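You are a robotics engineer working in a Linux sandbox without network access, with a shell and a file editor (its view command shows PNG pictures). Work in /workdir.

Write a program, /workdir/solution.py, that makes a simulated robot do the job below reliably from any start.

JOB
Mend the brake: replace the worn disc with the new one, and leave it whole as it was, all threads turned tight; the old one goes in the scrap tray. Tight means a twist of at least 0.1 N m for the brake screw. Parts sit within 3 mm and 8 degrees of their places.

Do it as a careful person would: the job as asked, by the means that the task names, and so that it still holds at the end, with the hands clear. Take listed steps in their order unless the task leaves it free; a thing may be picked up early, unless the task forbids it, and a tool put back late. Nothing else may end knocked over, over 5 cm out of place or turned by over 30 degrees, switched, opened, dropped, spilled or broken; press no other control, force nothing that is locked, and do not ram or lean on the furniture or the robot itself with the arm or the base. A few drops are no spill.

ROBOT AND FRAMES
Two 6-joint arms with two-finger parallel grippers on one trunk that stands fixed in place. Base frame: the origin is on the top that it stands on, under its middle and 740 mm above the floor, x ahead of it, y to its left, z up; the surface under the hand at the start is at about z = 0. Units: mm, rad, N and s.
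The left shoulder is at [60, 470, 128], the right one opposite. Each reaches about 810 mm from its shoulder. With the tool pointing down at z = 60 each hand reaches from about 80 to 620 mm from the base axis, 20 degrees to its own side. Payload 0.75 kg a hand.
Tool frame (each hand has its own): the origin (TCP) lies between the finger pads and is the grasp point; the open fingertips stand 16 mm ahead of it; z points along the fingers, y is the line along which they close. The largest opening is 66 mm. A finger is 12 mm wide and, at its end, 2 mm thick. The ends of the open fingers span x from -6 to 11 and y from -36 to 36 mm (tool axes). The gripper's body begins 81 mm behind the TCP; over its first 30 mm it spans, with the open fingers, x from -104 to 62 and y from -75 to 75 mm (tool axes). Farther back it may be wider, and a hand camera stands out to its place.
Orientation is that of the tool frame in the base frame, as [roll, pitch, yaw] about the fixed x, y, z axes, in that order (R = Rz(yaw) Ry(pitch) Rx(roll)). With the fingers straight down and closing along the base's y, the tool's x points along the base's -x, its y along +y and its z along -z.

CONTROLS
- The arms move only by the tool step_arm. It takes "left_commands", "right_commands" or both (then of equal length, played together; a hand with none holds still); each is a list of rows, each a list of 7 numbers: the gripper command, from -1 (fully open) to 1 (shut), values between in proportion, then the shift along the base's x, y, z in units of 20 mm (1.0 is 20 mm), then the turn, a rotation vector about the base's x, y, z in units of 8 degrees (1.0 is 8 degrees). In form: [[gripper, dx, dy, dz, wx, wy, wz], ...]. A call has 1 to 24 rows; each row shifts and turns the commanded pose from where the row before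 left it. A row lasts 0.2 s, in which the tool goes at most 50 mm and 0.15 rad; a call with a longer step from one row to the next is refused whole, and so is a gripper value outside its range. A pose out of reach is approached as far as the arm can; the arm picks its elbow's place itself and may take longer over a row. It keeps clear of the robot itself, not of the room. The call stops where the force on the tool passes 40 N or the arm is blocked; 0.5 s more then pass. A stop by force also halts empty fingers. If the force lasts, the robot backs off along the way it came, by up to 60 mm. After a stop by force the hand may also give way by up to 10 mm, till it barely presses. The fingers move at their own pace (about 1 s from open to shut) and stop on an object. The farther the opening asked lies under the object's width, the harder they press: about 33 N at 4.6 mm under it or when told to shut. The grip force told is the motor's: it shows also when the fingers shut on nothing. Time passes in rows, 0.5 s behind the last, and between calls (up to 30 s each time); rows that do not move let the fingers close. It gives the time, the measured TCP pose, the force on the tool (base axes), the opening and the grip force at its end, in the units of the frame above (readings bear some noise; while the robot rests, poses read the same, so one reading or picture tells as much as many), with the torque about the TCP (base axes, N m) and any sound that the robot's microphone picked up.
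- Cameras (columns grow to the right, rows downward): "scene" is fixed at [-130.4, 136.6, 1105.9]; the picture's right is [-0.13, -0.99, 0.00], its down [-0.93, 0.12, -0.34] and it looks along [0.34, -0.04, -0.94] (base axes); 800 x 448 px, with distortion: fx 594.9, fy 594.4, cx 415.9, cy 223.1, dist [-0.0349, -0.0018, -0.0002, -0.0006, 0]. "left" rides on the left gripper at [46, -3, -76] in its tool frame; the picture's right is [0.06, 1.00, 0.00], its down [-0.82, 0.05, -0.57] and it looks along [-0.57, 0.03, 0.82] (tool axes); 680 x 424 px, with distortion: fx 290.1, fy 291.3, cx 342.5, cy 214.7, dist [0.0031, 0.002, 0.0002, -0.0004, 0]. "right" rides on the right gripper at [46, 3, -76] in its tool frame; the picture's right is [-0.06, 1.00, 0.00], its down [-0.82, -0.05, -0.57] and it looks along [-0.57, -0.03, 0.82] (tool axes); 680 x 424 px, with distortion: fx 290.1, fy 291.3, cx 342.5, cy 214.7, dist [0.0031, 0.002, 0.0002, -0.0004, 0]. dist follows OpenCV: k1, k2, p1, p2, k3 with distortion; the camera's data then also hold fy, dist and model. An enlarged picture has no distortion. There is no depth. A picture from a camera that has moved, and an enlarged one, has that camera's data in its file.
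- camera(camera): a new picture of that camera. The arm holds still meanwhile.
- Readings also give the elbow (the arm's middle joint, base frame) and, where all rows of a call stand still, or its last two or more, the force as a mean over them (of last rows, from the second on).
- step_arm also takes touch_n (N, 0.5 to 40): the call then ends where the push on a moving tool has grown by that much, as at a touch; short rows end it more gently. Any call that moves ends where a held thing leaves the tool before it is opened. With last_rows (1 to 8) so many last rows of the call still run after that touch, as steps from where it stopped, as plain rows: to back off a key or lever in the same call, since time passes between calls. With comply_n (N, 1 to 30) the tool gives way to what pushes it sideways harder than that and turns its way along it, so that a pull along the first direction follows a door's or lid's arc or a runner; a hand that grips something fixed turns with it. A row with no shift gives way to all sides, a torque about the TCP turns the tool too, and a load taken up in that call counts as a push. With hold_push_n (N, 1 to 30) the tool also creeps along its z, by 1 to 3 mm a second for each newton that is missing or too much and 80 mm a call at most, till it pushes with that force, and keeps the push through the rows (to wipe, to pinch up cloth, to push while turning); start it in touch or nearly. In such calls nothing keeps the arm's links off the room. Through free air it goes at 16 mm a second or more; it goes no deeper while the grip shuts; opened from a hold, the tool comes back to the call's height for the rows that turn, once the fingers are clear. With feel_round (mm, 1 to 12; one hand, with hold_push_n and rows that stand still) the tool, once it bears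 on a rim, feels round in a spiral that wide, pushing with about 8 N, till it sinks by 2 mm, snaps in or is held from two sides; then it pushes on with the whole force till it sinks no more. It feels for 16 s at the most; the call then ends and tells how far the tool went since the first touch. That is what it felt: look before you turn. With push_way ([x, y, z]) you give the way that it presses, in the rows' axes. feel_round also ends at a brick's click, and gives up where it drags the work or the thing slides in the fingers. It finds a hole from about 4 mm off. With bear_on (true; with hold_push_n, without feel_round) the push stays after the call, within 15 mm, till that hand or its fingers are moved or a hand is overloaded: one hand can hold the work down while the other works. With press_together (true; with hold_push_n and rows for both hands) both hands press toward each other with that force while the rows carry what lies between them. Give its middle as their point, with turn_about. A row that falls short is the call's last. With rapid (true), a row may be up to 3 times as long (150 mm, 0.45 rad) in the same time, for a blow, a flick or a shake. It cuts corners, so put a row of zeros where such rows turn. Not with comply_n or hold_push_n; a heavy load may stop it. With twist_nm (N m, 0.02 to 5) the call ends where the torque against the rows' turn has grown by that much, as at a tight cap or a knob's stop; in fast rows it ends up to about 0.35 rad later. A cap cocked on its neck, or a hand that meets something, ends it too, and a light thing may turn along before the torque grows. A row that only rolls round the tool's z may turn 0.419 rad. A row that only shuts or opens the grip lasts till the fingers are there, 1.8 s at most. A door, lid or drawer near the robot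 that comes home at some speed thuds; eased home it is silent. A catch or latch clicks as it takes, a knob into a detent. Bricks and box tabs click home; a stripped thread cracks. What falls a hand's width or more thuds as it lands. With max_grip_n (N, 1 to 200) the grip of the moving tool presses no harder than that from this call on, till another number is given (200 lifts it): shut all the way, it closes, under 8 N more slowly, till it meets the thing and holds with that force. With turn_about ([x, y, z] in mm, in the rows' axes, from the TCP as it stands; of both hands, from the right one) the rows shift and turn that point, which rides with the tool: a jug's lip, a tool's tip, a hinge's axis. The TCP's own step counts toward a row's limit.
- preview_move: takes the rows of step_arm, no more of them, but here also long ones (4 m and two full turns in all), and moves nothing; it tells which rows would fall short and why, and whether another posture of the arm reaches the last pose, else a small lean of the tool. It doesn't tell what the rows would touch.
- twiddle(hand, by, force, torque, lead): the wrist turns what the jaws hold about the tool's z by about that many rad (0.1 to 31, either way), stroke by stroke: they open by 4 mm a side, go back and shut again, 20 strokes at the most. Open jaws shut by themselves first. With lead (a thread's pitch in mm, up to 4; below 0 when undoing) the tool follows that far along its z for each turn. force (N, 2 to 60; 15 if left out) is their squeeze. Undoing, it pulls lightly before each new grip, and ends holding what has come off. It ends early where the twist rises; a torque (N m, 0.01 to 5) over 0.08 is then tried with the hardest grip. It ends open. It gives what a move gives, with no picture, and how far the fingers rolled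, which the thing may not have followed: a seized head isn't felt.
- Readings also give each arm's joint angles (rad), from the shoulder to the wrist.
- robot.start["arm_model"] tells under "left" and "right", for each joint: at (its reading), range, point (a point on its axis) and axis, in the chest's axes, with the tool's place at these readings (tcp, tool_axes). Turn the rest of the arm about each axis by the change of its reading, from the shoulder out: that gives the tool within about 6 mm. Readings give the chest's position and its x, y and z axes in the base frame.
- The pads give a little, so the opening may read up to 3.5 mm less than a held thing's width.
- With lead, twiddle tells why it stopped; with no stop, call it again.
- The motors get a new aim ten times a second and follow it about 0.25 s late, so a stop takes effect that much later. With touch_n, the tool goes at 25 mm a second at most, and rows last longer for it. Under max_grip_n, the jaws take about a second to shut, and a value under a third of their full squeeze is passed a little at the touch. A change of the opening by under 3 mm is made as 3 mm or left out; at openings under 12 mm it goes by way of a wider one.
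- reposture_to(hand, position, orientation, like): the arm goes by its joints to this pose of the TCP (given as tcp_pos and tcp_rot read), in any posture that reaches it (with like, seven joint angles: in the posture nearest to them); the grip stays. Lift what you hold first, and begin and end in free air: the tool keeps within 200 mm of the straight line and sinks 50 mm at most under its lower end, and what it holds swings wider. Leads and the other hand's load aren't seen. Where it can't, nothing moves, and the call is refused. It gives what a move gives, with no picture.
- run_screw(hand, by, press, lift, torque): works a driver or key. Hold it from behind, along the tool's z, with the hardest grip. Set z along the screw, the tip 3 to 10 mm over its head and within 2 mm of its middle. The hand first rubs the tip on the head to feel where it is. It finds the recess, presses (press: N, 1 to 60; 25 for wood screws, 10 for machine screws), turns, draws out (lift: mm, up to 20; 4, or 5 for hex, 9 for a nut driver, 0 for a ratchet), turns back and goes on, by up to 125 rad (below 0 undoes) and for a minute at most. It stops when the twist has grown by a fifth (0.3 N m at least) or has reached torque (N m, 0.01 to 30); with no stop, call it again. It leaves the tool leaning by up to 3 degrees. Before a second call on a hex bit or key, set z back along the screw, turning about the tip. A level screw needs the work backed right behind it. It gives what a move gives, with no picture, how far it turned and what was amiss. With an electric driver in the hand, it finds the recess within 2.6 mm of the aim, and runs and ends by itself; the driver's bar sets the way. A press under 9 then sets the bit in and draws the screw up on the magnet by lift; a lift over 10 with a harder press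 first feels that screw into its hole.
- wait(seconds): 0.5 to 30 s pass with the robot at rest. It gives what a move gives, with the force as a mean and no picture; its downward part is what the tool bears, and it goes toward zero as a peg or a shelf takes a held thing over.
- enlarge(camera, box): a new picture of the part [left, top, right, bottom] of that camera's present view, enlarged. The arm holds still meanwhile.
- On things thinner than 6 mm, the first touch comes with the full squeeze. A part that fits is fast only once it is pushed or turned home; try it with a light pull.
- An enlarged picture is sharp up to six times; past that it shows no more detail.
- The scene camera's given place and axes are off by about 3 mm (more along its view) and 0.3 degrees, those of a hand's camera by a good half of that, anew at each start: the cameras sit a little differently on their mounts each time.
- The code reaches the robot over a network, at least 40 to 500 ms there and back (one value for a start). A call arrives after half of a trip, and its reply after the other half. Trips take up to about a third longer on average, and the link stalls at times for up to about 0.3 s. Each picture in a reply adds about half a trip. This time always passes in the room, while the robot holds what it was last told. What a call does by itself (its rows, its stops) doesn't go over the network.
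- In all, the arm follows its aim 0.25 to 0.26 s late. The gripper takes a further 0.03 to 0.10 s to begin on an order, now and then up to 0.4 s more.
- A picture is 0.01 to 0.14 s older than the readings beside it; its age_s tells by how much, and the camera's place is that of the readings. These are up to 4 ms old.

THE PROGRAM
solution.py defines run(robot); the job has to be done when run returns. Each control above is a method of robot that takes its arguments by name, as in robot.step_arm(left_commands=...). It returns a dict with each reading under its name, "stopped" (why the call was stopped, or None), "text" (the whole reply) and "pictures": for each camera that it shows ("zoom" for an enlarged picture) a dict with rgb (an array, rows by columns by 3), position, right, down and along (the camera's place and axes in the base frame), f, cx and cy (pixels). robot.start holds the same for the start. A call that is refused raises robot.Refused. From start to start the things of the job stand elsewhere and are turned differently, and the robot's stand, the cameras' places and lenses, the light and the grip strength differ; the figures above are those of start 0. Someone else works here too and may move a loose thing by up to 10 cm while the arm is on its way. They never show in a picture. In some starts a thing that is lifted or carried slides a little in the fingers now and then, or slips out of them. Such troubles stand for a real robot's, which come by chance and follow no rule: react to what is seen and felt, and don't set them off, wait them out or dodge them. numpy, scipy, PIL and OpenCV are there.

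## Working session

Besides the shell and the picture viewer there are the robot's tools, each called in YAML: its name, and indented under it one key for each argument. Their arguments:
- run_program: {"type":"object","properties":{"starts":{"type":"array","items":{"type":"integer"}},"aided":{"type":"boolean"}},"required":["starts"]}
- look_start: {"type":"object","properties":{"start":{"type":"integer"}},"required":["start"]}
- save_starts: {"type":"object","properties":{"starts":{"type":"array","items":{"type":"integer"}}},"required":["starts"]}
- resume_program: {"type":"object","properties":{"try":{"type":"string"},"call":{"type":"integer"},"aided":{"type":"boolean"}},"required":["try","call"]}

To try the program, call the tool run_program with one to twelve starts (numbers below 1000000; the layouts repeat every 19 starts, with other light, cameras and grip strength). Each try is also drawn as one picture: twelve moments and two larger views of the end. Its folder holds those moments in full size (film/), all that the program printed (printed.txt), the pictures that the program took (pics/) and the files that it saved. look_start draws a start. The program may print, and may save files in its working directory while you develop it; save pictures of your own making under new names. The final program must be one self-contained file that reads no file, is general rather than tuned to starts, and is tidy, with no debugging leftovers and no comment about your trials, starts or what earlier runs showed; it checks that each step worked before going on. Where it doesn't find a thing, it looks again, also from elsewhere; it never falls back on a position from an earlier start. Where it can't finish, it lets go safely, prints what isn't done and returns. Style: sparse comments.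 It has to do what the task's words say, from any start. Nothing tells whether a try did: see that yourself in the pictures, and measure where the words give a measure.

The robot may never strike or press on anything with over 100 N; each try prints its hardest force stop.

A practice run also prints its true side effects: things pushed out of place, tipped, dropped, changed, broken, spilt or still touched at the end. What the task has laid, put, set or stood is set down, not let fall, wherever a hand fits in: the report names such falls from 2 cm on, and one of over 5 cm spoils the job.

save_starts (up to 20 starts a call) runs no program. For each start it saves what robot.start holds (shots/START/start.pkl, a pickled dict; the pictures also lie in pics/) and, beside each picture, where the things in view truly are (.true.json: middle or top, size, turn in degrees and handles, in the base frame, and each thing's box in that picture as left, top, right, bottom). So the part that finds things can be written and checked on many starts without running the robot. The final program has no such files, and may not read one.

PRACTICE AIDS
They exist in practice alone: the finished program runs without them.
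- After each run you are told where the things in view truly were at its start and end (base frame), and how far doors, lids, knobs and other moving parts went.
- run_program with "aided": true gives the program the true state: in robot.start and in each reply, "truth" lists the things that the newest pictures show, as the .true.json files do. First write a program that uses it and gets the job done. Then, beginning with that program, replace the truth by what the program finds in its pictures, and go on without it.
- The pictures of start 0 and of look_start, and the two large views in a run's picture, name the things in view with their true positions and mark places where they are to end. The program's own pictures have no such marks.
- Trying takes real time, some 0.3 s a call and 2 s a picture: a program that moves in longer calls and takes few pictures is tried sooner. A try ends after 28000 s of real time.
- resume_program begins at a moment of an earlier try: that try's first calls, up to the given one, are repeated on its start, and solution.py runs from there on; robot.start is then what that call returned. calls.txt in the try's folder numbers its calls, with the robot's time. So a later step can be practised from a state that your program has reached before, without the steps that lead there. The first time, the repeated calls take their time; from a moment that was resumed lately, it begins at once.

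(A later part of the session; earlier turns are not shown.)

```bash
cd /workdir && cat dev/screws.py
```

```text
# ---------------------------------------------------------------- the driver

ACROSS, ALONG = 119.0, 114.5  # where the two grips lie on the handle
NARROW = 26.5  # an opening that just clears it
AXIS = np.outer(np.linspace(0, 204, 9), UP)


def crosswise(depth, back=0.0, side=0.0):
    """A hand across the driver's waist, its fingertips depth past the axis, in the driver's frame."""
    R = rot((0, -back, 0)) @ np.c_[UP, (0, 1, 0), (-1, 0, 0)]
    return flat(0, 0, 0, side) @ pose((-depth, 0, ACROSS) - R @ (PAD, 0, TIP), R)


def gape(side):
    return 35 - 5 * np.sin(abs(side))


def room_beside(side, opening=NARROW):
    """The depth to which the lower finger of a leaning hand clears the board and its rails."""
    sin, cos, outer = np.sin(abs(side)), np.cos(side), opening / 2 + 1.65
    board = (14.5 - outer * sin) / cos
    rail = 11 * cos - 20.5 * sin + (20.5 * cos + 11 * sin - outer) / 0.45
    return min(10.0, min(board, rail) - sin)


def lengthwise(turn):
    """A hand that holds the driver from behind, its fingertips against the collar."""
    return flat(0, 0, 0, turn) @ pose((-PAD, 0, ALONG + TIP), np.diag([1.0, -1.0, -1.0]))


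def from_behind(arm):
    return arm.hold[2, 2] < -0.7


def askew(arm):
    """Whether a driver held from behind has worked its way toward the pads' edge, or tilted."""
    return abs(apply(arm.hold, ALONG * UP)[0] - PAD) > 6 or lean(arm.hold) > 9


def hinged(T, by):
    """A hand turned about the line between its fingertips."""
    return T @ pose(FINGERTIPS, rot((0, by, 0))) @ pose(-FINGERTIPS)


def swayed(D, widest):
    return [spun(D, (0, 0, 150), turn) for turn in np.radians(sorted(range(-widest, widest + 1, 3), key=abs))]


class Passing(Bench):
    """One hand picks the driver up across its waist; the other takes it over from behind, to turn it."""

    def see_driver(self, arm, D, reach=0, slide=0, holder=None, views=None):
        """The driver's pose near D. Its bands look alike from behind, so fits start all along it."""
        def strayed(T):
            return np.linalg.norm(apply(inv(D) @ T, np.outer((40, 200), UP))[:, :2], axis=1).max()

        views, pivot, fits, leeway = views or [arm.picture()], self.driver.pivot, [], 10 + 1.5 * reach
        fingers = [Solid("finger", [apply(inv(holder.hold), f.points)], 0) for f in finger_bulk(holder.width)] if holder else []
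        for reach, widest, rolls in ((reach, 9 * (reach > 15), [0]), (reach + 8, 9, [0, -22, 22, 45]), (reach + 20, 18, [0, 45])):
            near = locate(views[0], DRIVER + fingers, swayed(D, widest), self.driver.spread, (), reach, pivot)[0] if reach else D
            fits += [fit_pose(views, DRIVER, rolled(backed(near, z), roll), (3, 3, 4, 2, 2, 6), [(near, fingers)], (12, 6, 3, 2), pivot)
                     for z in np.arange(-slide, slide + 1, 3) for roll in np.radians(rolls)]
            T, share, count = best_fit(fits, lambda T: 1 - min(1, strayed(T) / leeway) ** 2 / 4)
            if share > 0.8:
                break
        log("  driver %.2f %d" % (share, count), len(fits), apply(inv(arm.true) @ T, [(0, 0, 0), (0, 0, ALONG)]).ravel(), "roll %.0f" % np.degrees(heading(inv(D) @ T)), "w", arm.width, arm.reply["clock"])  # DEV
        if share < 0.55 or count < 20:
            raise Failed("the driver is not where it should be")
        if holder:
            holder.hold = rolled(holder.hold, heading(inv(D) @ T))
        return T

    def check_hold(self, arm, slide=0, views=None):
        """See how the driver sits in the hand. From behind, the opening tells best how far it stands out."""
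        views = views or [arm.picture()]
        D = self.see_driver(arm, arm.true @ arm.hold, 0, slide, None, views)
        if from_behind(arm):
            out = (inv(arm.true) @ D)[2, 3] - ALONG - TIP
            D = backed(D, np.clip(out, -0.5, 1 + 1.2 * max(0, arm.width - 22.4)) - out)
            D = fit_pose(views, DRIVER, D, (3, 3, 0.03, 2, 2, 1), (), (10, 5, 3, 2), self.driver.pivot)[0]
            log("    held", apply(inv(arm.true) @ D, [(0, 0, 0), (0, 0, ALONG)]).ravel(), "roll %.0f" % np.degrees(wrap(heading(inv(arm.true) @ D), np.pi / 2)))  # DEV
        arm.hold = inv(arm.true) @ D
        return D

    def grip_driver(self, arm, D, H, opening, holder=None, deeper=0.0):
        """Close a hand across the driver from 70 mm off, looking on the way. Narrowed, it may go deeper first."""
        up = D[:3, 0]
        D = holder.true @ holder.hold if holder else D
        for back, reach, within in ((30, 25, 2.0), (5, 8, 1.0), (0, None, 1.0)):
            D = D if reach is None else self.see_driver(arm, D, reach, 0, holder)
            T = facing(D, up) @ H
            arm.opening = opening
            if back:
                arm.move(backed(T, back + 2), 20)
            arm.settle(backed(T, back), within, 1.5 * within, 2.5, 6 if back else 3)
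        log("  gripping", *arm.miss(T), arm.force)  # DEV
        if np.linalg.norm(arm.miss(T)[0]) > 5 + deeper / 2:
            raise Failed("the driver was missed")
        if deeper > 1.5:
            arm.grip(NARROW)
            arm.follow([backed(T, -deeper)])
            log("  deeper", *arm.miss(backed(T, -deeper)), arm.force, arm.width, "q1 %.3f" % arm.q[0])  # DEV
        if opening > 42:
            holder.limit_grip(6)
        arm.grip(0)
        if opening > 42:
            holder.limit_grip(200)
        if not 19 < arm.width < (27.5 if holder else 31):
            raise Failed("the driver was missed")
        arm.load, arm.hold = self.driver, inv(arm.true) @ D
        return facing(D, up)

    def unhindered(self, points):
        """Whether points of a hand or of the driver are clear of the tall things."""
        M = self.motor.T
        return gaps(points, [block(np.eye(4), 75, r=52), block(np.eye(4), 600, r=32), block(M, 14, 60, 50), block(M, 112, 46, 31),
                             block(self.tray.T, 30, 65, 55), block(flat(self.front + 100, 0, 0), 280, 20, 250)]).min() > 3

    def approaches(self, arms, D, spare, careful=True):
        """The ways to a grip across the driver at D, the best first: an arm, and its lean backward and sideways."""
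        def cost(choice):
            arm, back, side = choice
            far = np.linalg.norm(arm.rest[:3, 3] - D[:3, 3]) / 1000 - 5 * bool(self.rack and self.rack[0] is arm)
            return far + abs(side) + 1.5 * back + max(0, 4.5 - room_beside(side)) / 5

        hand = np.vstack([BODY_POINTS, finger_points(36, (0, 20, 45))])
        for arm, back, side in sorted(product(arms, np.radians(range(0, 31, 5)), np.radians(range(-60, 61))), key=cost):
            poses = [backed(D @ crosswise(room_beside(side), back, side), by) for by in (0, 60)]
            if all(arm.reach(T, spare) is not None and (not careful or self.unhindered(apply(T, hand))) for T in poses):
                yield arm, back, side

    def approach(self, arms, D, spare):
        for careful in (True, False):
            for way in self.approaches(arms, D, spare, careful):
                return way
        raise Failed("the driver is out of reach")

    def ahead(self, arm, T):
        """A hand with the driver at T, moved forward to where a driver that falls stays within reach."""
        while tip_of(T)[0] < 100:
            P = pose((20, 0, 0)) @ T
            if arm.reach(P, 0.02) is None or not self.unhindered(np.vstack([apply(P, BODY_POINTS), apply(P @ arm.hold, AXIS)])):
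                break
            T = P
        return T

    def pick_driver(self):
        if self.driver.lost:
            raise Failed("the driver is not found")
        D = facing(self.driver.T, UP)
        arm, back, side = self.approach(self.arms, D, 0.0)
        arm.opening, arm.focus = OPEN, FINGERTIPS
        self.go(arm, backed(D @ crosswise(0, back, side), 60))
        D = facing(self.see_driver(arm, D, 25), UP)
        arm, back, side = self.approach([arm], D, 0.022)
        depth = room_beside(side, gape(side))
        log("pick", arm.side, np.degrees([back, side]), gape(side), depth, room_beside(side))  # DEV
        D = self.grip_driver(arm, D, crosswise(depth, back, side), gape(side), None, room_beside(side) - depth)
        self.rack = self.rack or (arm, D, back, side, (arm.offset, arm.shift))
        arm.move(raised(arm.true, 40), 15)
        arm.move(self.ahead(arm, arm.true), 20)
        self.check_hold(arm)
        return arm

    def lay_driver(self, arm, D, back, side):
        level = D @ inv(facing(arm.hold, inv(crosswise(0, back, side))[:3, 0]))
        T = arm.first([hinged(level, by) for by in sorted(np.arange(-0.4, 0.45, 0.05), key=abs)], -0.01)
        sag = ACROSS * np.linalg.norm(rotvec(inv(T) @ level))
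        self.go(arm, self.ahead(arm, raised(T, 35 + sag)))
        arm.move(raised(T, 35 + sag), 20)
        arm.settle(raised(T, 12 + sag), 1.5, 3, 1.5, 6)
        arm.follow([raised(T, z) for z in np.r_[np.arange(8 + sag, 0, -4), 0, -3]])
        log("  laid", *arm.miss(T), arm.force)  # DEV
        arm.load, self.driver.T = None, D
        arm.grip(gape(side))
        arm.move(backed(arm.true, 45), 15)
        self.driver.T = self.see_driver(arm, D, 10)

    def ferry(self, arm):
        """Lay the driver on bare ground from where the other arm can take it."""
        other, (X, room) = self.other(arm), self.bare_ground(arm, self.driver)
        spots = sorted(X[::8, ::8].reshape(-1, 3), key=lambda at: np.linalg.norm(at - other.points[0]))
        poses = (lying((*at[:2], 15), yaw, ACROSS) for at in spots for yaw in np.radians(range(0, 360, 20)))
        for D in islice((D for D in poses if room(apply(D, AXIS)).min() > 22 and self.unhindered(apply(D, AXIS))), 150):
            for _, (_, back, side) in zip(self.approaches([other], D, 0.04), self.approaches([arm], D, 0.04)):
                log("ferry", apply(D, AXIS[::4]), np.degrees([back, side]))  # DEV
                return self.lay_driver(arm, D, back, side)
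        raise Failed("the driver can't be handed over")

    def hold_driver(self):
        """Gives the arm that holds the driver. A grip across it is for the arm that reaches its rack."""
        self.busy = self.driver
        for _ in range(3):
            arm = self.holder(self.driver) or self.pick_driver()
            if from_behind(arm) or arm is self.rack[0]:
                return arm
            self.ferry(arm)
        raise Failed("the driver can't be handed over")

    def meeting(self, giver):
        """Where the driver is passed, with its x toward one arm and its handle toward the other; and that other's grip."""
        side = np.sign(giver.rest[1, 3])
        x, z = unit(np.array([[0, side, 1.0], [0, -side, 1.0]]))
        P = pose(np.array([235, 0, 260]) - 140 * z, np.c_[x, np.cross(z, x), z])
        return P, max((lengthwise(turn) for turn in (np.pi / 2, -np.pi / 2)), key=lambda K: (P @ K)[0, 0])

    def pass_on(self, giver):
        taker = self.other(giver)
        P, K = self.meeting(giver)
        self.go(giver, P @ inv(facing(giver.hold, -UP)))
        D, toward, views = self.check_hold(giver), -giver.true[:3, 2], []
        taker.opening, taker.focus = 50, FINGERTIPS
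        taker.travel(facing(D, toward) @ K @ pose((22, 0, -130)), 250)
        for back, reach, within in ((85, 25, 2.0), (30, 8, 1.2), (3, 0, 1.0), (0, 0, 0.7), (-1, 0, 0.7), (-2, 0, 0.7)):
            views = [taker.picture()] + views[:1] * (back < 30)
            D = self.see_driver(taker, D, reach, 9, giver, views)
            T = backed(facing(D, toward) @ K, back)
            if back > 0:
                taker.move(backed(T, 3), 20)
            taker.settle(T, within, 1.5 * within, 1.5 * within, 6)
            taker.opening = 42
            if back <= 0 and np.linalg.norm(taker.miss(T)[0]) < 3:
                log("  taking", *taker.miss(T), "roll %.0f" % np.degrees(wrap(heading(inv(taker.true) @ D), np.pi / 2)))  # DEV
                if 19 < taker.grip(0) < 26.5 - back:
                    break
                taker.grip(42)
        else:
            raise Failed("the driver was not taken over")
        taker.load, taker.hold, giver.load = self.driver, inv(taker.true) @ D, None
        giver.grip(48)
        giver.move(backed(giver.true, 55), 20)
        giver.travel(giver.rest, 200)
        self.check_hold(taker, 6)
        return taker

    def pass_back(self, holder):
        """A driver that has worked toward the pads' edge is pushed back between them by the closing fingers."""
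        arm = self.other(holder)
        _, _, back, side, _ = self.rack
        (P, K), H = self.meeting(arm), crosswise(room_beside(side), back)
        holder.focus = FINGERTIPS
        self.go(holder, P @ K)
        D = facing(self.check_hold(holder), (holder.true @ inv(K))[:3, 0])
        off = apply(inv(D) @ holder.true, (PAD, 0, TIP))[1]
        H = pose((0, off / 2, 0)) @ H
        arm.opening, arm.focus = 48 + abs(off), FINGERTIPS
        arm.travel(backed(D @ H, 70), 220)
        self.grip_driver(arm, D, H, 38 + abs(off), holder)
        holder.load = None
        holder.grip(44)
        holder.move(backed(holder.true, 115), 25)
        holder.travel(holder.rest, 250)
        self.check_hold(arm)
        return arm

    def fetch_driver(self):
        """Gives the arm that holds the driver ready for turning. One that has swung far in a grip across it is picked up anew."""
        arm = self.holder(self.driver)
        if arm and not from_behind(arm) and self.check_hold(arm)[:3, 2] @ arm.true[:3, 2] < -0.4:
            self.return_driver()
        arm = self.hold_driver()
        if from_behind(arm) and askew(arm):
            arm = self.pass_back(arm)
        return arm if from_behind(arm) else self.pass_on(arm)

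    def return_driver(self):
        if not self.rack:
            return
        arm = self.hold_driver()
        arm = self.pass_back(arm) if from_behind(arm) else arm
        _, D, back, side, (arm.offset, arm.shift) = self.rack
        self.lay_driver(arm, D, back, side)
        if self.driver.off(D, self.driver.middle) > 25:
            raise Failed("the driver did not stay in its place")
        self.rack = None
        self.park(arm)


# ---------------------------------------------------------------- the screws

ROLL = 2.9  # the wrist's travel either way in a stroke
IN, OUT = 1, -1
PRESS = 15.0
TIGHT = 0.28  # N m at the wrist: what the job asks, the wrist's own friction and a margin
GUARD = 0.35  # N m that end a fast stroke
GAIN, FULL = 0.75, 0.93  # how far a stroke moves a screw: as a rule, and at the most


class Screw:
    """How far a screw stands over its seat: as reckoned, at the least and at the most."""

    def __init__(self, end):
        self.end, self.misses = end, 0
        self.place(0, 0, 0)

    def place(self, rise, least, most):
        self.rise, self.least, self.most = np.clip([rise, least, most], 0, THREAD)
        self.home = None  # the way in which it has been turned to the end

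    def turned(self, way, gain):
        self.place(self.rise - way * gain, self.least - FULL * (way == IN), self.most + FULL * (way == OUT))

    def finish(self, way):
        self.place(*[THREAD * (way == OUT)] * 3)
        self.home = way


def head_rise(view, T, end):
    """How far a screw's head stands over the flange of a housing at T, seen from aside."""
    fits = (fit_pose([view], HEAD, T @ flat(end * PITCH, 0, z), (0.2, 0.2, 2, 0.3, 0.3, 0.1), [(T, COVER[:3])], (6, 3, 2), HEAD_TOP * UP)
            for z in np.arange(0, 4.6, 0.75))
    return (inv(T) @ best_fit(fits)[0])[2, 3]


class Screwing(Passing):
    def head(self, screw):
        return apply(self.motor.T, (screw.end * PITCH, 0, HEAD_TOP + screw.rise))

    def watch_tip(self, arm, reach, slide=0):
        """See the driver in the hand and the motor behind it."""
        marks = np.vstack([apply(self.motor.T, oblong(55, 45, 76)), apply(arm.true @ arm.hold, (0, 0, 30))])
        close = arm.picture(marks, 1.1 + reach / 60)
        D = self.check_hold(arm, slide, [close, arm.picture()] if slide else [close])
        arm.focus = arm.hold[:3, 3]
        self.align(arm, close, reach, [(D, DRIVER)])

    def tip_from(self, arm, point):
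        return apply(arm.true, arm.focus) - point

    def set_on(self, head, roll):
        """Bring the bit over a screw's head, with the wrist at a roll."""
        for _ in range(2):
            arm = self.fetch_driver()
            arm.focus = arm.hold[:3, 3]
            if np.linalg.norm(self.tip_from(arm, head)) < 22:
                arm.wind(roll)
            else:
                self.go(arm, arm.stance(head + 26 * UP, arm.focus, roll), 122)
                self.watch_tip(arm, 25, 3)
                arm.move(arm.stance(head + 10 * UP, arm.focus, roll))
            self.watch_tip(arm, 0)
            if not askew(arm):
                break
        height = np.clip(self.tip_from(arm, head)[2], 5.5, 8)
        arm.settle(arm.stance(head + height * UP, arm.focus, arm.roll), 0.9, 2.5, 2.0, 6)
        return arm

    def stroke(self, screw, start, way, gain, turn):
        """Lower the bit by the shoulder alone, bring the wrist's axis over it, press, turn and draw out.

        Gives what turn gives, or None where the bit was off the screw."""
        head = self.head(screw)
        arm = self.set_on(head, start)
        log("hover tip", self.tip_from(arm, head), "lean %.1f" % lean(arm.true), arm.reply["clock"], "screw", screw.end, np.array([screw.least, screw.rise, screw.most]), true_screw(head))  # DEV
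        J, free, height = arm.leverage[:3], arm.q + arm.bias, self.tip_from(arm, head)[2]
        lift, push = np.eye(6)[1] / J[2, 1], J.T @ arm.true[:3, 2] / STIFFNESS
        shift = np.r_[np.linalg.solve(J[:, :3], arm.true[:3, :2] @ arm.focus[:2]), 0, 0, 0]
        touch = free - np.sign(lift) * FRICTION_BAND - (height + 2.5) * lift + 3 * push
        arm.play([arm.command(q) for q in ((free + touch) / 2, touch, touch)])
        log("   touch", self.tip_from(arm, head), arm.force)  # DEV
        (x, y, z), outcome = self.tip_from(arm, head), None
        if np.hypot(x, y) < 3 and abs(z) < 7.5:
            firm = touch + np.where(lift, PRESS - np.clip(arm.force[2], 2, 20), PRESS - 5) * push
            arm.play([arm.command(firm + shift + FRICTION_BAND * np.clip(shift / 0.004, -1, 1) * (lift == 0))])
            outcome = turn(arm)
            outcome = outcome if self.tip_from(arm, head)[2] > z - 5 else None
            screw.turned(way, gain * (outcome is not None))
            log("TURNED", way, gain, "tip", self.tip_from(arm, head), "F", arm.force, "tw %.2f" % arm.twist, "roll %.2f" % arm.roll, "w", arm.width, outcome, arm.stopped and arm.stopped[:70], arm.reply["clock"])  # DEV
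        clear = 12 if outcome is None or arm.stopped else max(2.5, self.tip_from(arm, head)[2] + 5)
        slack = arm.spin * np.sign(arm.twist) * (0.06 + min(0.15, abs(arm.twist) / 4))
        up = np.r_[free[:5], arm.q[5] + slack] + np.sign(lift) * FRICTION_BAND + (clear + 2 - height) * lift
        for _ in range(4):
            arm.play([arm.command(up)] * 2)
            if self.tip_from(arm, head)[2] > clear:
                break
            up += 3 * lift
        if arm.astray:
            arm.reposture(np.r_[up[:5], arm.q[5]])
        screw.misses = (screw.misses + 1) * (outcome is None)
        if screw.misses % 6 == 5:
            raise Failed("the bit does not stay on a screw")
        return outcome

    def whirl(self, screw, start, gain, *ways):
        """A fast stroke. False where it met resistance."""
        return self.stroke(screw, start, ways[-1], gain, lambda arm: all(arm.wind(way * ROLL, 0.29, twist_nm=GUARD) for way in ways))

    def snug(self, screw, twist):
        """A stroke in steps. True where the screw holds against a twist."""
        def turn(arm):
            return any(arm.wind(roll) and -arm.twist > twist for roll in np.linspace(-ROLL, ROLL, 20)[1:])

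        return self.stroke(screw, -ROLL, IN, GAIN, turn)

    def measure(self, screw):
        """See from aside how far a screw's head stands over its seat."""
        arm, M, head = self.fetch_driver(), self.motor.T, self.head(screw)
        away, arm.focus = unit((arm.points[0] - head) * (1, 1, 0)), arm.hold[:3, 3]
        self.go(arm, arm.stance(head + 26 * UP + 150 * away, arm.focus, np.sign(arm.roll) * np.pi / 2, 0.05), 122)
        view = self.align(arm, arm.picture(apply(M, oblong(50, 36, 90)), 1.45), 21, [(arm.true @ arm.hold, DRIVER)])
        rise = head_rise(view, M, screw.end)
        log("RISE %.2f" % rise, "reckoned %.2f" % screw.rise, true_screw(head), arm.reply["clock"])  # DEV
        screw.place(rise, rise - 1.2, rise + 1.7)
        return screw.rise

    def undo(self, screw):
        """A loose screw catches its thread again as the bit goes in, and comes free only after a good turn inward.
        So every stroke that may begin on a loose screw begins with such a turn."""
        for _ in range(5):
            while screw.most < THREAD - 0.2:
                self.whirl(screw, ROLL, GAIN, OUT)
            if self.measure(screw) > 1.8:
                strokes = round((THREAD + 0.8 - screw.rise) / 0.5)
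                for _ in range(strokes + 5):
                    strokes -= bool(self.whirl(screw, 0.35, 0.5, IN, OUT))
                    if not strokes:
                        return screw.finish(OUT)
        raise Failed("a screw does not come undone")

    def run_in(self, screw, till):
        """Fast strokes, as long as the screw is sure to stand higher than till."""
        while screw.least > till:
            if self.whirl(screw, -ROLL, GAIN, IN) is False:
                break

    def tighten(self, screw):
        for twist in np.linspace(TIGHT, 0.2, 4):
            self.run_in(screw, FULL)
            held = any(self.snug(screw, twist) for _ in range(3))
            if self.measure(screw) < 1.5 and held:
                return screw.finish(IN)
            if screw.rise > 2.2 and held:
                self.undo(screw)
        raise Failed("a screw does not get tight")
```

```bash
cd /workdir && cat dev/bench.py dev/t41.py
```

```text
# ---------------------------------------------------------------- finding things

# x, outward, camera's azimuth
LOOKOUTS = [(270, 230, 0), (270, 40, 0), (220, 330, 90), (140, 330, 150), (250, 150, -60), (280, 450, 180), (340, 560, 0)]
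STEADY = (0.15, 0.15, 0.02, 0.03, 0.03, 0.08)  # what is left of the motor's spread after a short move


class Bench:
    """The arms, the cameras and what is known of the things on the table."""

    def __init__(self, robot):
        self.robot = robot
        self.arms = [Arm(robot, side) for side in ("left", "right")]
        self.scene = Camera(robot, "scene")
        self.motor = Thing("motor", WHOLE, (0, 0, 90), (90, 90), (8, 8, 8, 3, 3, 4), range(0, 180, 7), self.motor_guesses, 0.6)
        self.driver = Thing("driver", DRIVER, (0, 0, 150), (15, 25), (8, 8, 8, 4, 4, 6), (0, -3, 3, -6, 6, -10, 10),
                            driver_guesses, 0.45, 12, 1.0)
        self.tray = Thing("tray", TRAY, (0, 0, 25), (25, 25), (8, 8, 6, 2, 2, 6), range(0, 180, 7),
                          by_colour("red", 18, 4000, 30000), 0.5)
        self.worn, self.new = (Part(name, DISC, -4, -2.5, 46, 8, 0.7, [(a, 0) for a in range(0, 360, 10)], range(-68, 37, 4), [0],
                                    range(0, 90, 10), colour and by_colour(colour, 12, 450, 3000, 10))
                               for name, colour in (("worn disc", None), ("new disc", "orange")))
        self.cover, self.housing, self.plate = (
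            Part(name, body, foot, *measures, [(a + b, (a / wide) ** 2) for a in range(-wide, wide + 1, 7) for b in (0, 180)],
                 range(0, 37, 4), [0, -4, 4], range(0, 180, 7), colour and by_colour(colour, 25, 900, 7000, -foot))
            for name, body, colour, foot, *measures, wide in (("cover", COVER, "green", 84, 85.5, 50, 8, 4.5, 28),
                                                              ("housing", HOUSING, "green", 92, 102.5, 38, 5, 2.8, 42),
                                                              ("plate", PLATE + BORES, None, 84, 85.5, 50, 8, 1.7, 28)))
        self.layers = [self.cover]  # the housing goes along on the plate, unless they come apart
        self.worn.seated = self.cover.seated = self.housing.seated = self.plate.seated = True
        self.rack = None  # where the driver belongs, while it is away
        self.front = None  # how far ahead things may be set down; beyond stands the leaflet
        self.missed = []  # where hands have stood in vain for a part
        self.refuge = None  # where the part in the hand can be set down
        self.busy = self.motor  # the thing that is being handled

    def seats(self, part):
        M = self.motor.T
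        if part.body is DISC:
            return [M @ flat(0, 0, 80, k * np.pi / 2) for k in range(4)]
        return [M, rolled(M, np.pi)] if part is self.plate else [M]

    def seat(self, part, seated):
        for piece in (part, self.plate, self.housing) if part is self.cover else (part,):
            piece.seated = seated
        disc = LINING if self.worn.seated or self.new.seated else HUB
        self.motor.body = FRAME + disc + (PLATE if self.plate.seated else []) + (HOUSING if self.housing.seated else STUDS)

    def where(self, part):
        return self.seats(part)[0] if part.seated else part.T

    def aloft(self, part, T=None):
        """Whether a part is up on the motor, not down on the table."""
        return apply(self.where(part) if T is None else T, part.pivot)[2] > 50

    def blocks(self, moving):
        M, S, D = self.motor.T, self.tray.T, self.driver.T
        found = [block(M, 0, 900, 900), block(np.eye(4), 75, r=52), block(np.eye(4), 600, r=32),
                 *(block(pose(arm.points[1]), top, r=r) for arm in self.arms for top, r in ((25, 100), (190, 68))),
                 block(M, 14, 60, 50), block(M, 76, 46, 31), block(M, 112, r=5),
                 *(block(M, 92, r=5.5, x=x) for x in (PITCH, -PITCH)),
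                 *(block(S, 30, 2, 55, x=x) for x in (63, -63)), *(block(S, 30, 65, 2, y=y) for y in (53, -53)),
                 block(facing(D, UP) @ pose((0, 0, 102), np.c_[UP, (0, -1, 0), (1, 0, 0)]), 15 if self.holder(self.driver) else 40, 88, r=16)]
        for part in (*self.layers, self.worn, self.new):
            if part is not moving and not part.lost:
                T = self.where(part)
                found.append(block(T, apply(T, part.corners)[:, 2].max(), part.length - part.radius, r=part.radius))
        return found

    def motor_guesses(self, view):
        if self.motor.body is BARE:
            return [pose((x, y, 0)) @ self.motor.T for x in range(-90, 91, 30) for y in range(-90, 91, 30)]
        return patches(view, "green", 103, 900, 14000)

    def clutter(self, thing):
        """Known things that may be taken for a part: the shiny tray for its colour, the others for its outline."""
        if thing is self.new and thing.T is None and not self.tray.lost:
            return [(self.tray.T, TRAY)]
        loose = [other for other in (self.driver, self.new, self.worn, self.layers[0]) if not (other.lost or other.seated or self.holder(other))]
        known = thing in (self.worn, self.plate)
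        return [(np.eye(4), TRUNK), (self.motor.T, BARE[1:]), *((other.T, other.body) for other in loose)] if known else []

    def spot(self, thing, camera, view):
        """Look closer at whatever may be the thing in a wide view."""
        last, clutter = np.array([150.0, 0, 0]) if thing.T is None else thing.middle, self.clutter(thing)
        guesses = [T for T in thing.guesses(view.without(clutter)) if thing.may_lie(T)]
        if thing not in (self.worn, self.plate):
            guesses.sort(key=lambda T: thing.off(T, last))
        for _ in range(6):
            if not guesses:
                break
            place = apply(guesses[0], thing.pivot)
            here = [T for T in guesses if thing.off(T, place) < 40]
            guesses = [T for T in guesses if thing.off(T, place) >= 40]
            close = camera.picture(np.vstack([apply(T, thing.corners) for T in here]), 1.3).without(clutter)
            here = [T for T in thing.guesses(close) if thing.off(T, place) < 40] or here
            T = thing.fit(close, here, 16, turns=thing.turns, least=0.75 if thing in (self.new, self.worn, self.plate) else None)
            if T is not None:
                if thing is not self.driver and thing.T is not None and T[:3, 0] @ thing.T[:3, 0] < 0:
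                    T = rolled(T, np.pi)
                doubtful = close.T[:3, 3] - place if camera is self.scene else UP
                thing.T, thing.lost = thing.settled(T, doubtful), False
                return True
        return False

    def lookouts(self, near):
        """Cameras to search with: a hand's over a likely place, the fixed one, and the hands' from several sides."""
        free = [arm for arm in self.arms if not arm.load]
        for arm in free:
            arm.opening = OPEN
        for roll in () if near is None else (1.6, -1.6):
            arm = min(free, key=lambda arm: np.linalg.norm(arm.points[0] - near))
            with suppress(Failed):
                self.go(arm, arm.stance(near * (1, 1, 0), np.array([-25, 0, 230]), roll, 0.05))
                yield arm
        self.park(*free)
        yield self.scene
        for (x, out, azimuth), arm in product(LOOKOUTS, free):
            side = np.sign(arm.rest[1, 3])
            T = hand_pose((x, side * out, 250), side * np.radians(azimuth))
            if arm.reach(T) is not None:
                self.go(arm, T, 200)
                yield arm

    def find(self, *things, near=None):
        """Gives the camera that found the last of the things."""
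        for thing in things:
            thing.lost = True
        for camera in self.lookouts(near):
            view = camera.picture()
            things = [thing for thing in things if not self.spot(thing, camera, view)]
            if not things:
                return camera
        raise Failed("not found: " + ", ".join(thing.name for thing in things))

    def other(self, arm):
        return self.arms[arm is self.arms[0]]

    def holder(self, thing):
        return next((arm for arm in self.arms if arm.load is thing), None)

    def park(self, *arms):
        for arm in arms:
            if np.linalg.norm(arm.tip - tip_of(arm.rest)) > 40:
                arm.travel(arm.rest)

    def go(self, arm, T, level=135.0):
        """Travel with the other arm out of the way."""
        self.park(self.other(arm))
        arm.travel(T, level)

    def bare_ground(self, arm, moving):
        """A grid of points on an arm's side of the table, and a function that tells how much free ground lies around points."""
        side, blocks = np.sign(arm.rest[1, 3]), self.blocks(moving)[1:] + [block(self.tray.T, 30, 65, 55)]
        arm.opening = arm.opening if arm.load else OPEN
        self.go(arm, hand_pose((190, side * 210, 220) if arm.load else (260, side * 210, 340), 0), 200)
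        view = arm.picture()
        if arm.load:
            view.blind |= cv2.dilate(silhouette(view, arm.true @ arm.hold, moving.body), np.ones((15, 15)))
        X = np.stack(np.meshgrid(np.arange(60, 340, 2.0), side * np.arange(-40, 440, 2.0), 4.0, indexing="ij"), -1)[:, :, 0]
        uv = view.pixels(X.reshape(-1, 3))
        tone = view.sample(view.tone, uv.reshape(*X.shape[:2], 2))
        edge = np.hypot(*(cv2.Sobel(cv2.GaussianBlur(tone, (0, 0), 0.8), cv2.CV_32F, k, 1 - k) / 8 for k in (0, 1))).max(2)
        bare = (edge < np.clip(3 * np.median(edge), 3.5, 7)) & view.inside(uv).reshape(edge.shape) & (gaps(X, blocks) > 5)
        room = 2 * cv2.distanceTransform(np.pad(bare, 1).astype(np.uint8), cv2.DIST_L2, 5)[1:-1, 1:-1]
        cv2.imwrite("edge%d.png" % len(LOG), np.hstack([tone[..., ::-1], np.dstack([edge * 25] * 3), np.dstack([room * 4] * 3)]).clip(0, 255).astype(np.uint8))  # DEV
        return X, lambda points: view.sample(room, ((points - X[0, 0]) / (2, 2 * side, 1))[..., 1::-1])

    def align(self, arm, view, reach, others=()):
        """Correct an arm's readings by how its camera sees the motor."""
        M = self.motor.T
        for reach, doubt, least in [(reach, 1, None), (45, 1, None)] if reach else [(0, STEADY, 0.75), (0, 0.35, None), (25, 1, None)]:
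            T = self.motor.fit(view, [M], reach, others, (0, -4, 4, -8, 8) if reach else (0,), doubt, least)
            if T is not None and arm.trusted and self.motor.differs(T, 20, 6):
                self.motor.T = flat(*apply(T, self.motor.pivot)[:2], 0, heading(T))
                raise Failed("the motor has moved")
            if T is not None:
                arm.correct(M @ inv(T) @ arm.true)
                view.T = arm.eye
                return view
        raise Failed("the motor is not where it was")

    def sight(self, arm, reach, others=()):
        marks = apply(self.motor.T, np.vstack([oblong(60, 50, 14), oblong(46, 31, 100)]))
        return self.align(arm, arm.picture(marks, 1.05 + reach / 60), reach, others)

    def overlook(self, arm, roll):
        self.go(arm, arm.stance(self.motor.middle + 22 * UP, np.array([-25, 0, 100]), np.clip(roll, -2.7, 2.7), 0.05))

    def find_motor(self):
        """Find the motor; if it stands somewhere new, let both hands see it there."""
        before = self.motor.T
        if self.find(self.motor) is not self.scene:
            self.find(self.motor, near=self.motor.middle)
        if before is not None and not self.motor.differs(before, 8, 5):
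            self.motor.T = before
            return False
        self.motor.T = flat(*self.motor.middle[:2], 0, heading(self.motor.T))
        for arm in self.arms:
            arm.trusted = False
            for roll in (0.0, 1.2, -1.2) * (arm.load is None):
                self.overlook(arm, roll)
                with suppress(Failed):
                    self.sight(arm, 25)
                    break
        self.park(*self.arms)
        return True

    def survey(self):
        for arm in self.arms:
            arm.reposture(arm.reach(arm.rest))
        if all(self.find_motor() for _ in range(4)):
            raise Failed("the motor keeps moving")
        self.find(self.tray, self.driver, self.new)
        self.front = 70 + max(self.motor.middle[0], self.driver.middle[0])
"""mock: the driver falls to random places; can it be put back?"""
import sys; rate=sys.argv; ks=sys.argv[1:]; sys.argv=['x','0']
exec(open('/workdir/dev/mock.py').read())
import io,contextlib
rng=np.random.default_rng(1)
def run(robot):
    job=S.Job(robot); job.survey(); out=[]
    for n in range(8):
        arm=job.fetch_driver(); job.park(*job.arms); rack=job.rack; side=np.sign(arm.rest[1,3])
        while True:
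            D=lying((rng.uniform(60,330),side*rng.uniform(-100,520),14),rng.uniform(0,6.3),ACROSS)
            if gaps(apply(D,AXIS),job.blocks(None)[1:-3]).min()>12 and job.unhindered(apply(D,AXIS)): break
        arm.load=None; arm.grip(66); job.driver.T=D; logs=[]; S.log=lambda *a:logs.append(a); t=time.time()
        try: job.return_driver(); r='ok'
        except Failed as e: r=str(e)
        print('  ',np.round(apply(D,ACROSS*UP))[:2],r,[np.round(a[1][1,:2]) if a[0]=='ferry' else (a[1][0],np.round(a[2])) for a in logs if a[0] in('ferry','pick')],'%.0fs'%(time.time()-t))
        for a in job.arms: a.load=None; a.grip(66)
        job.rack=None; job.driver.T=rack[1]
S.run=run
for k in ks: one(int(k),0,int(k))
```

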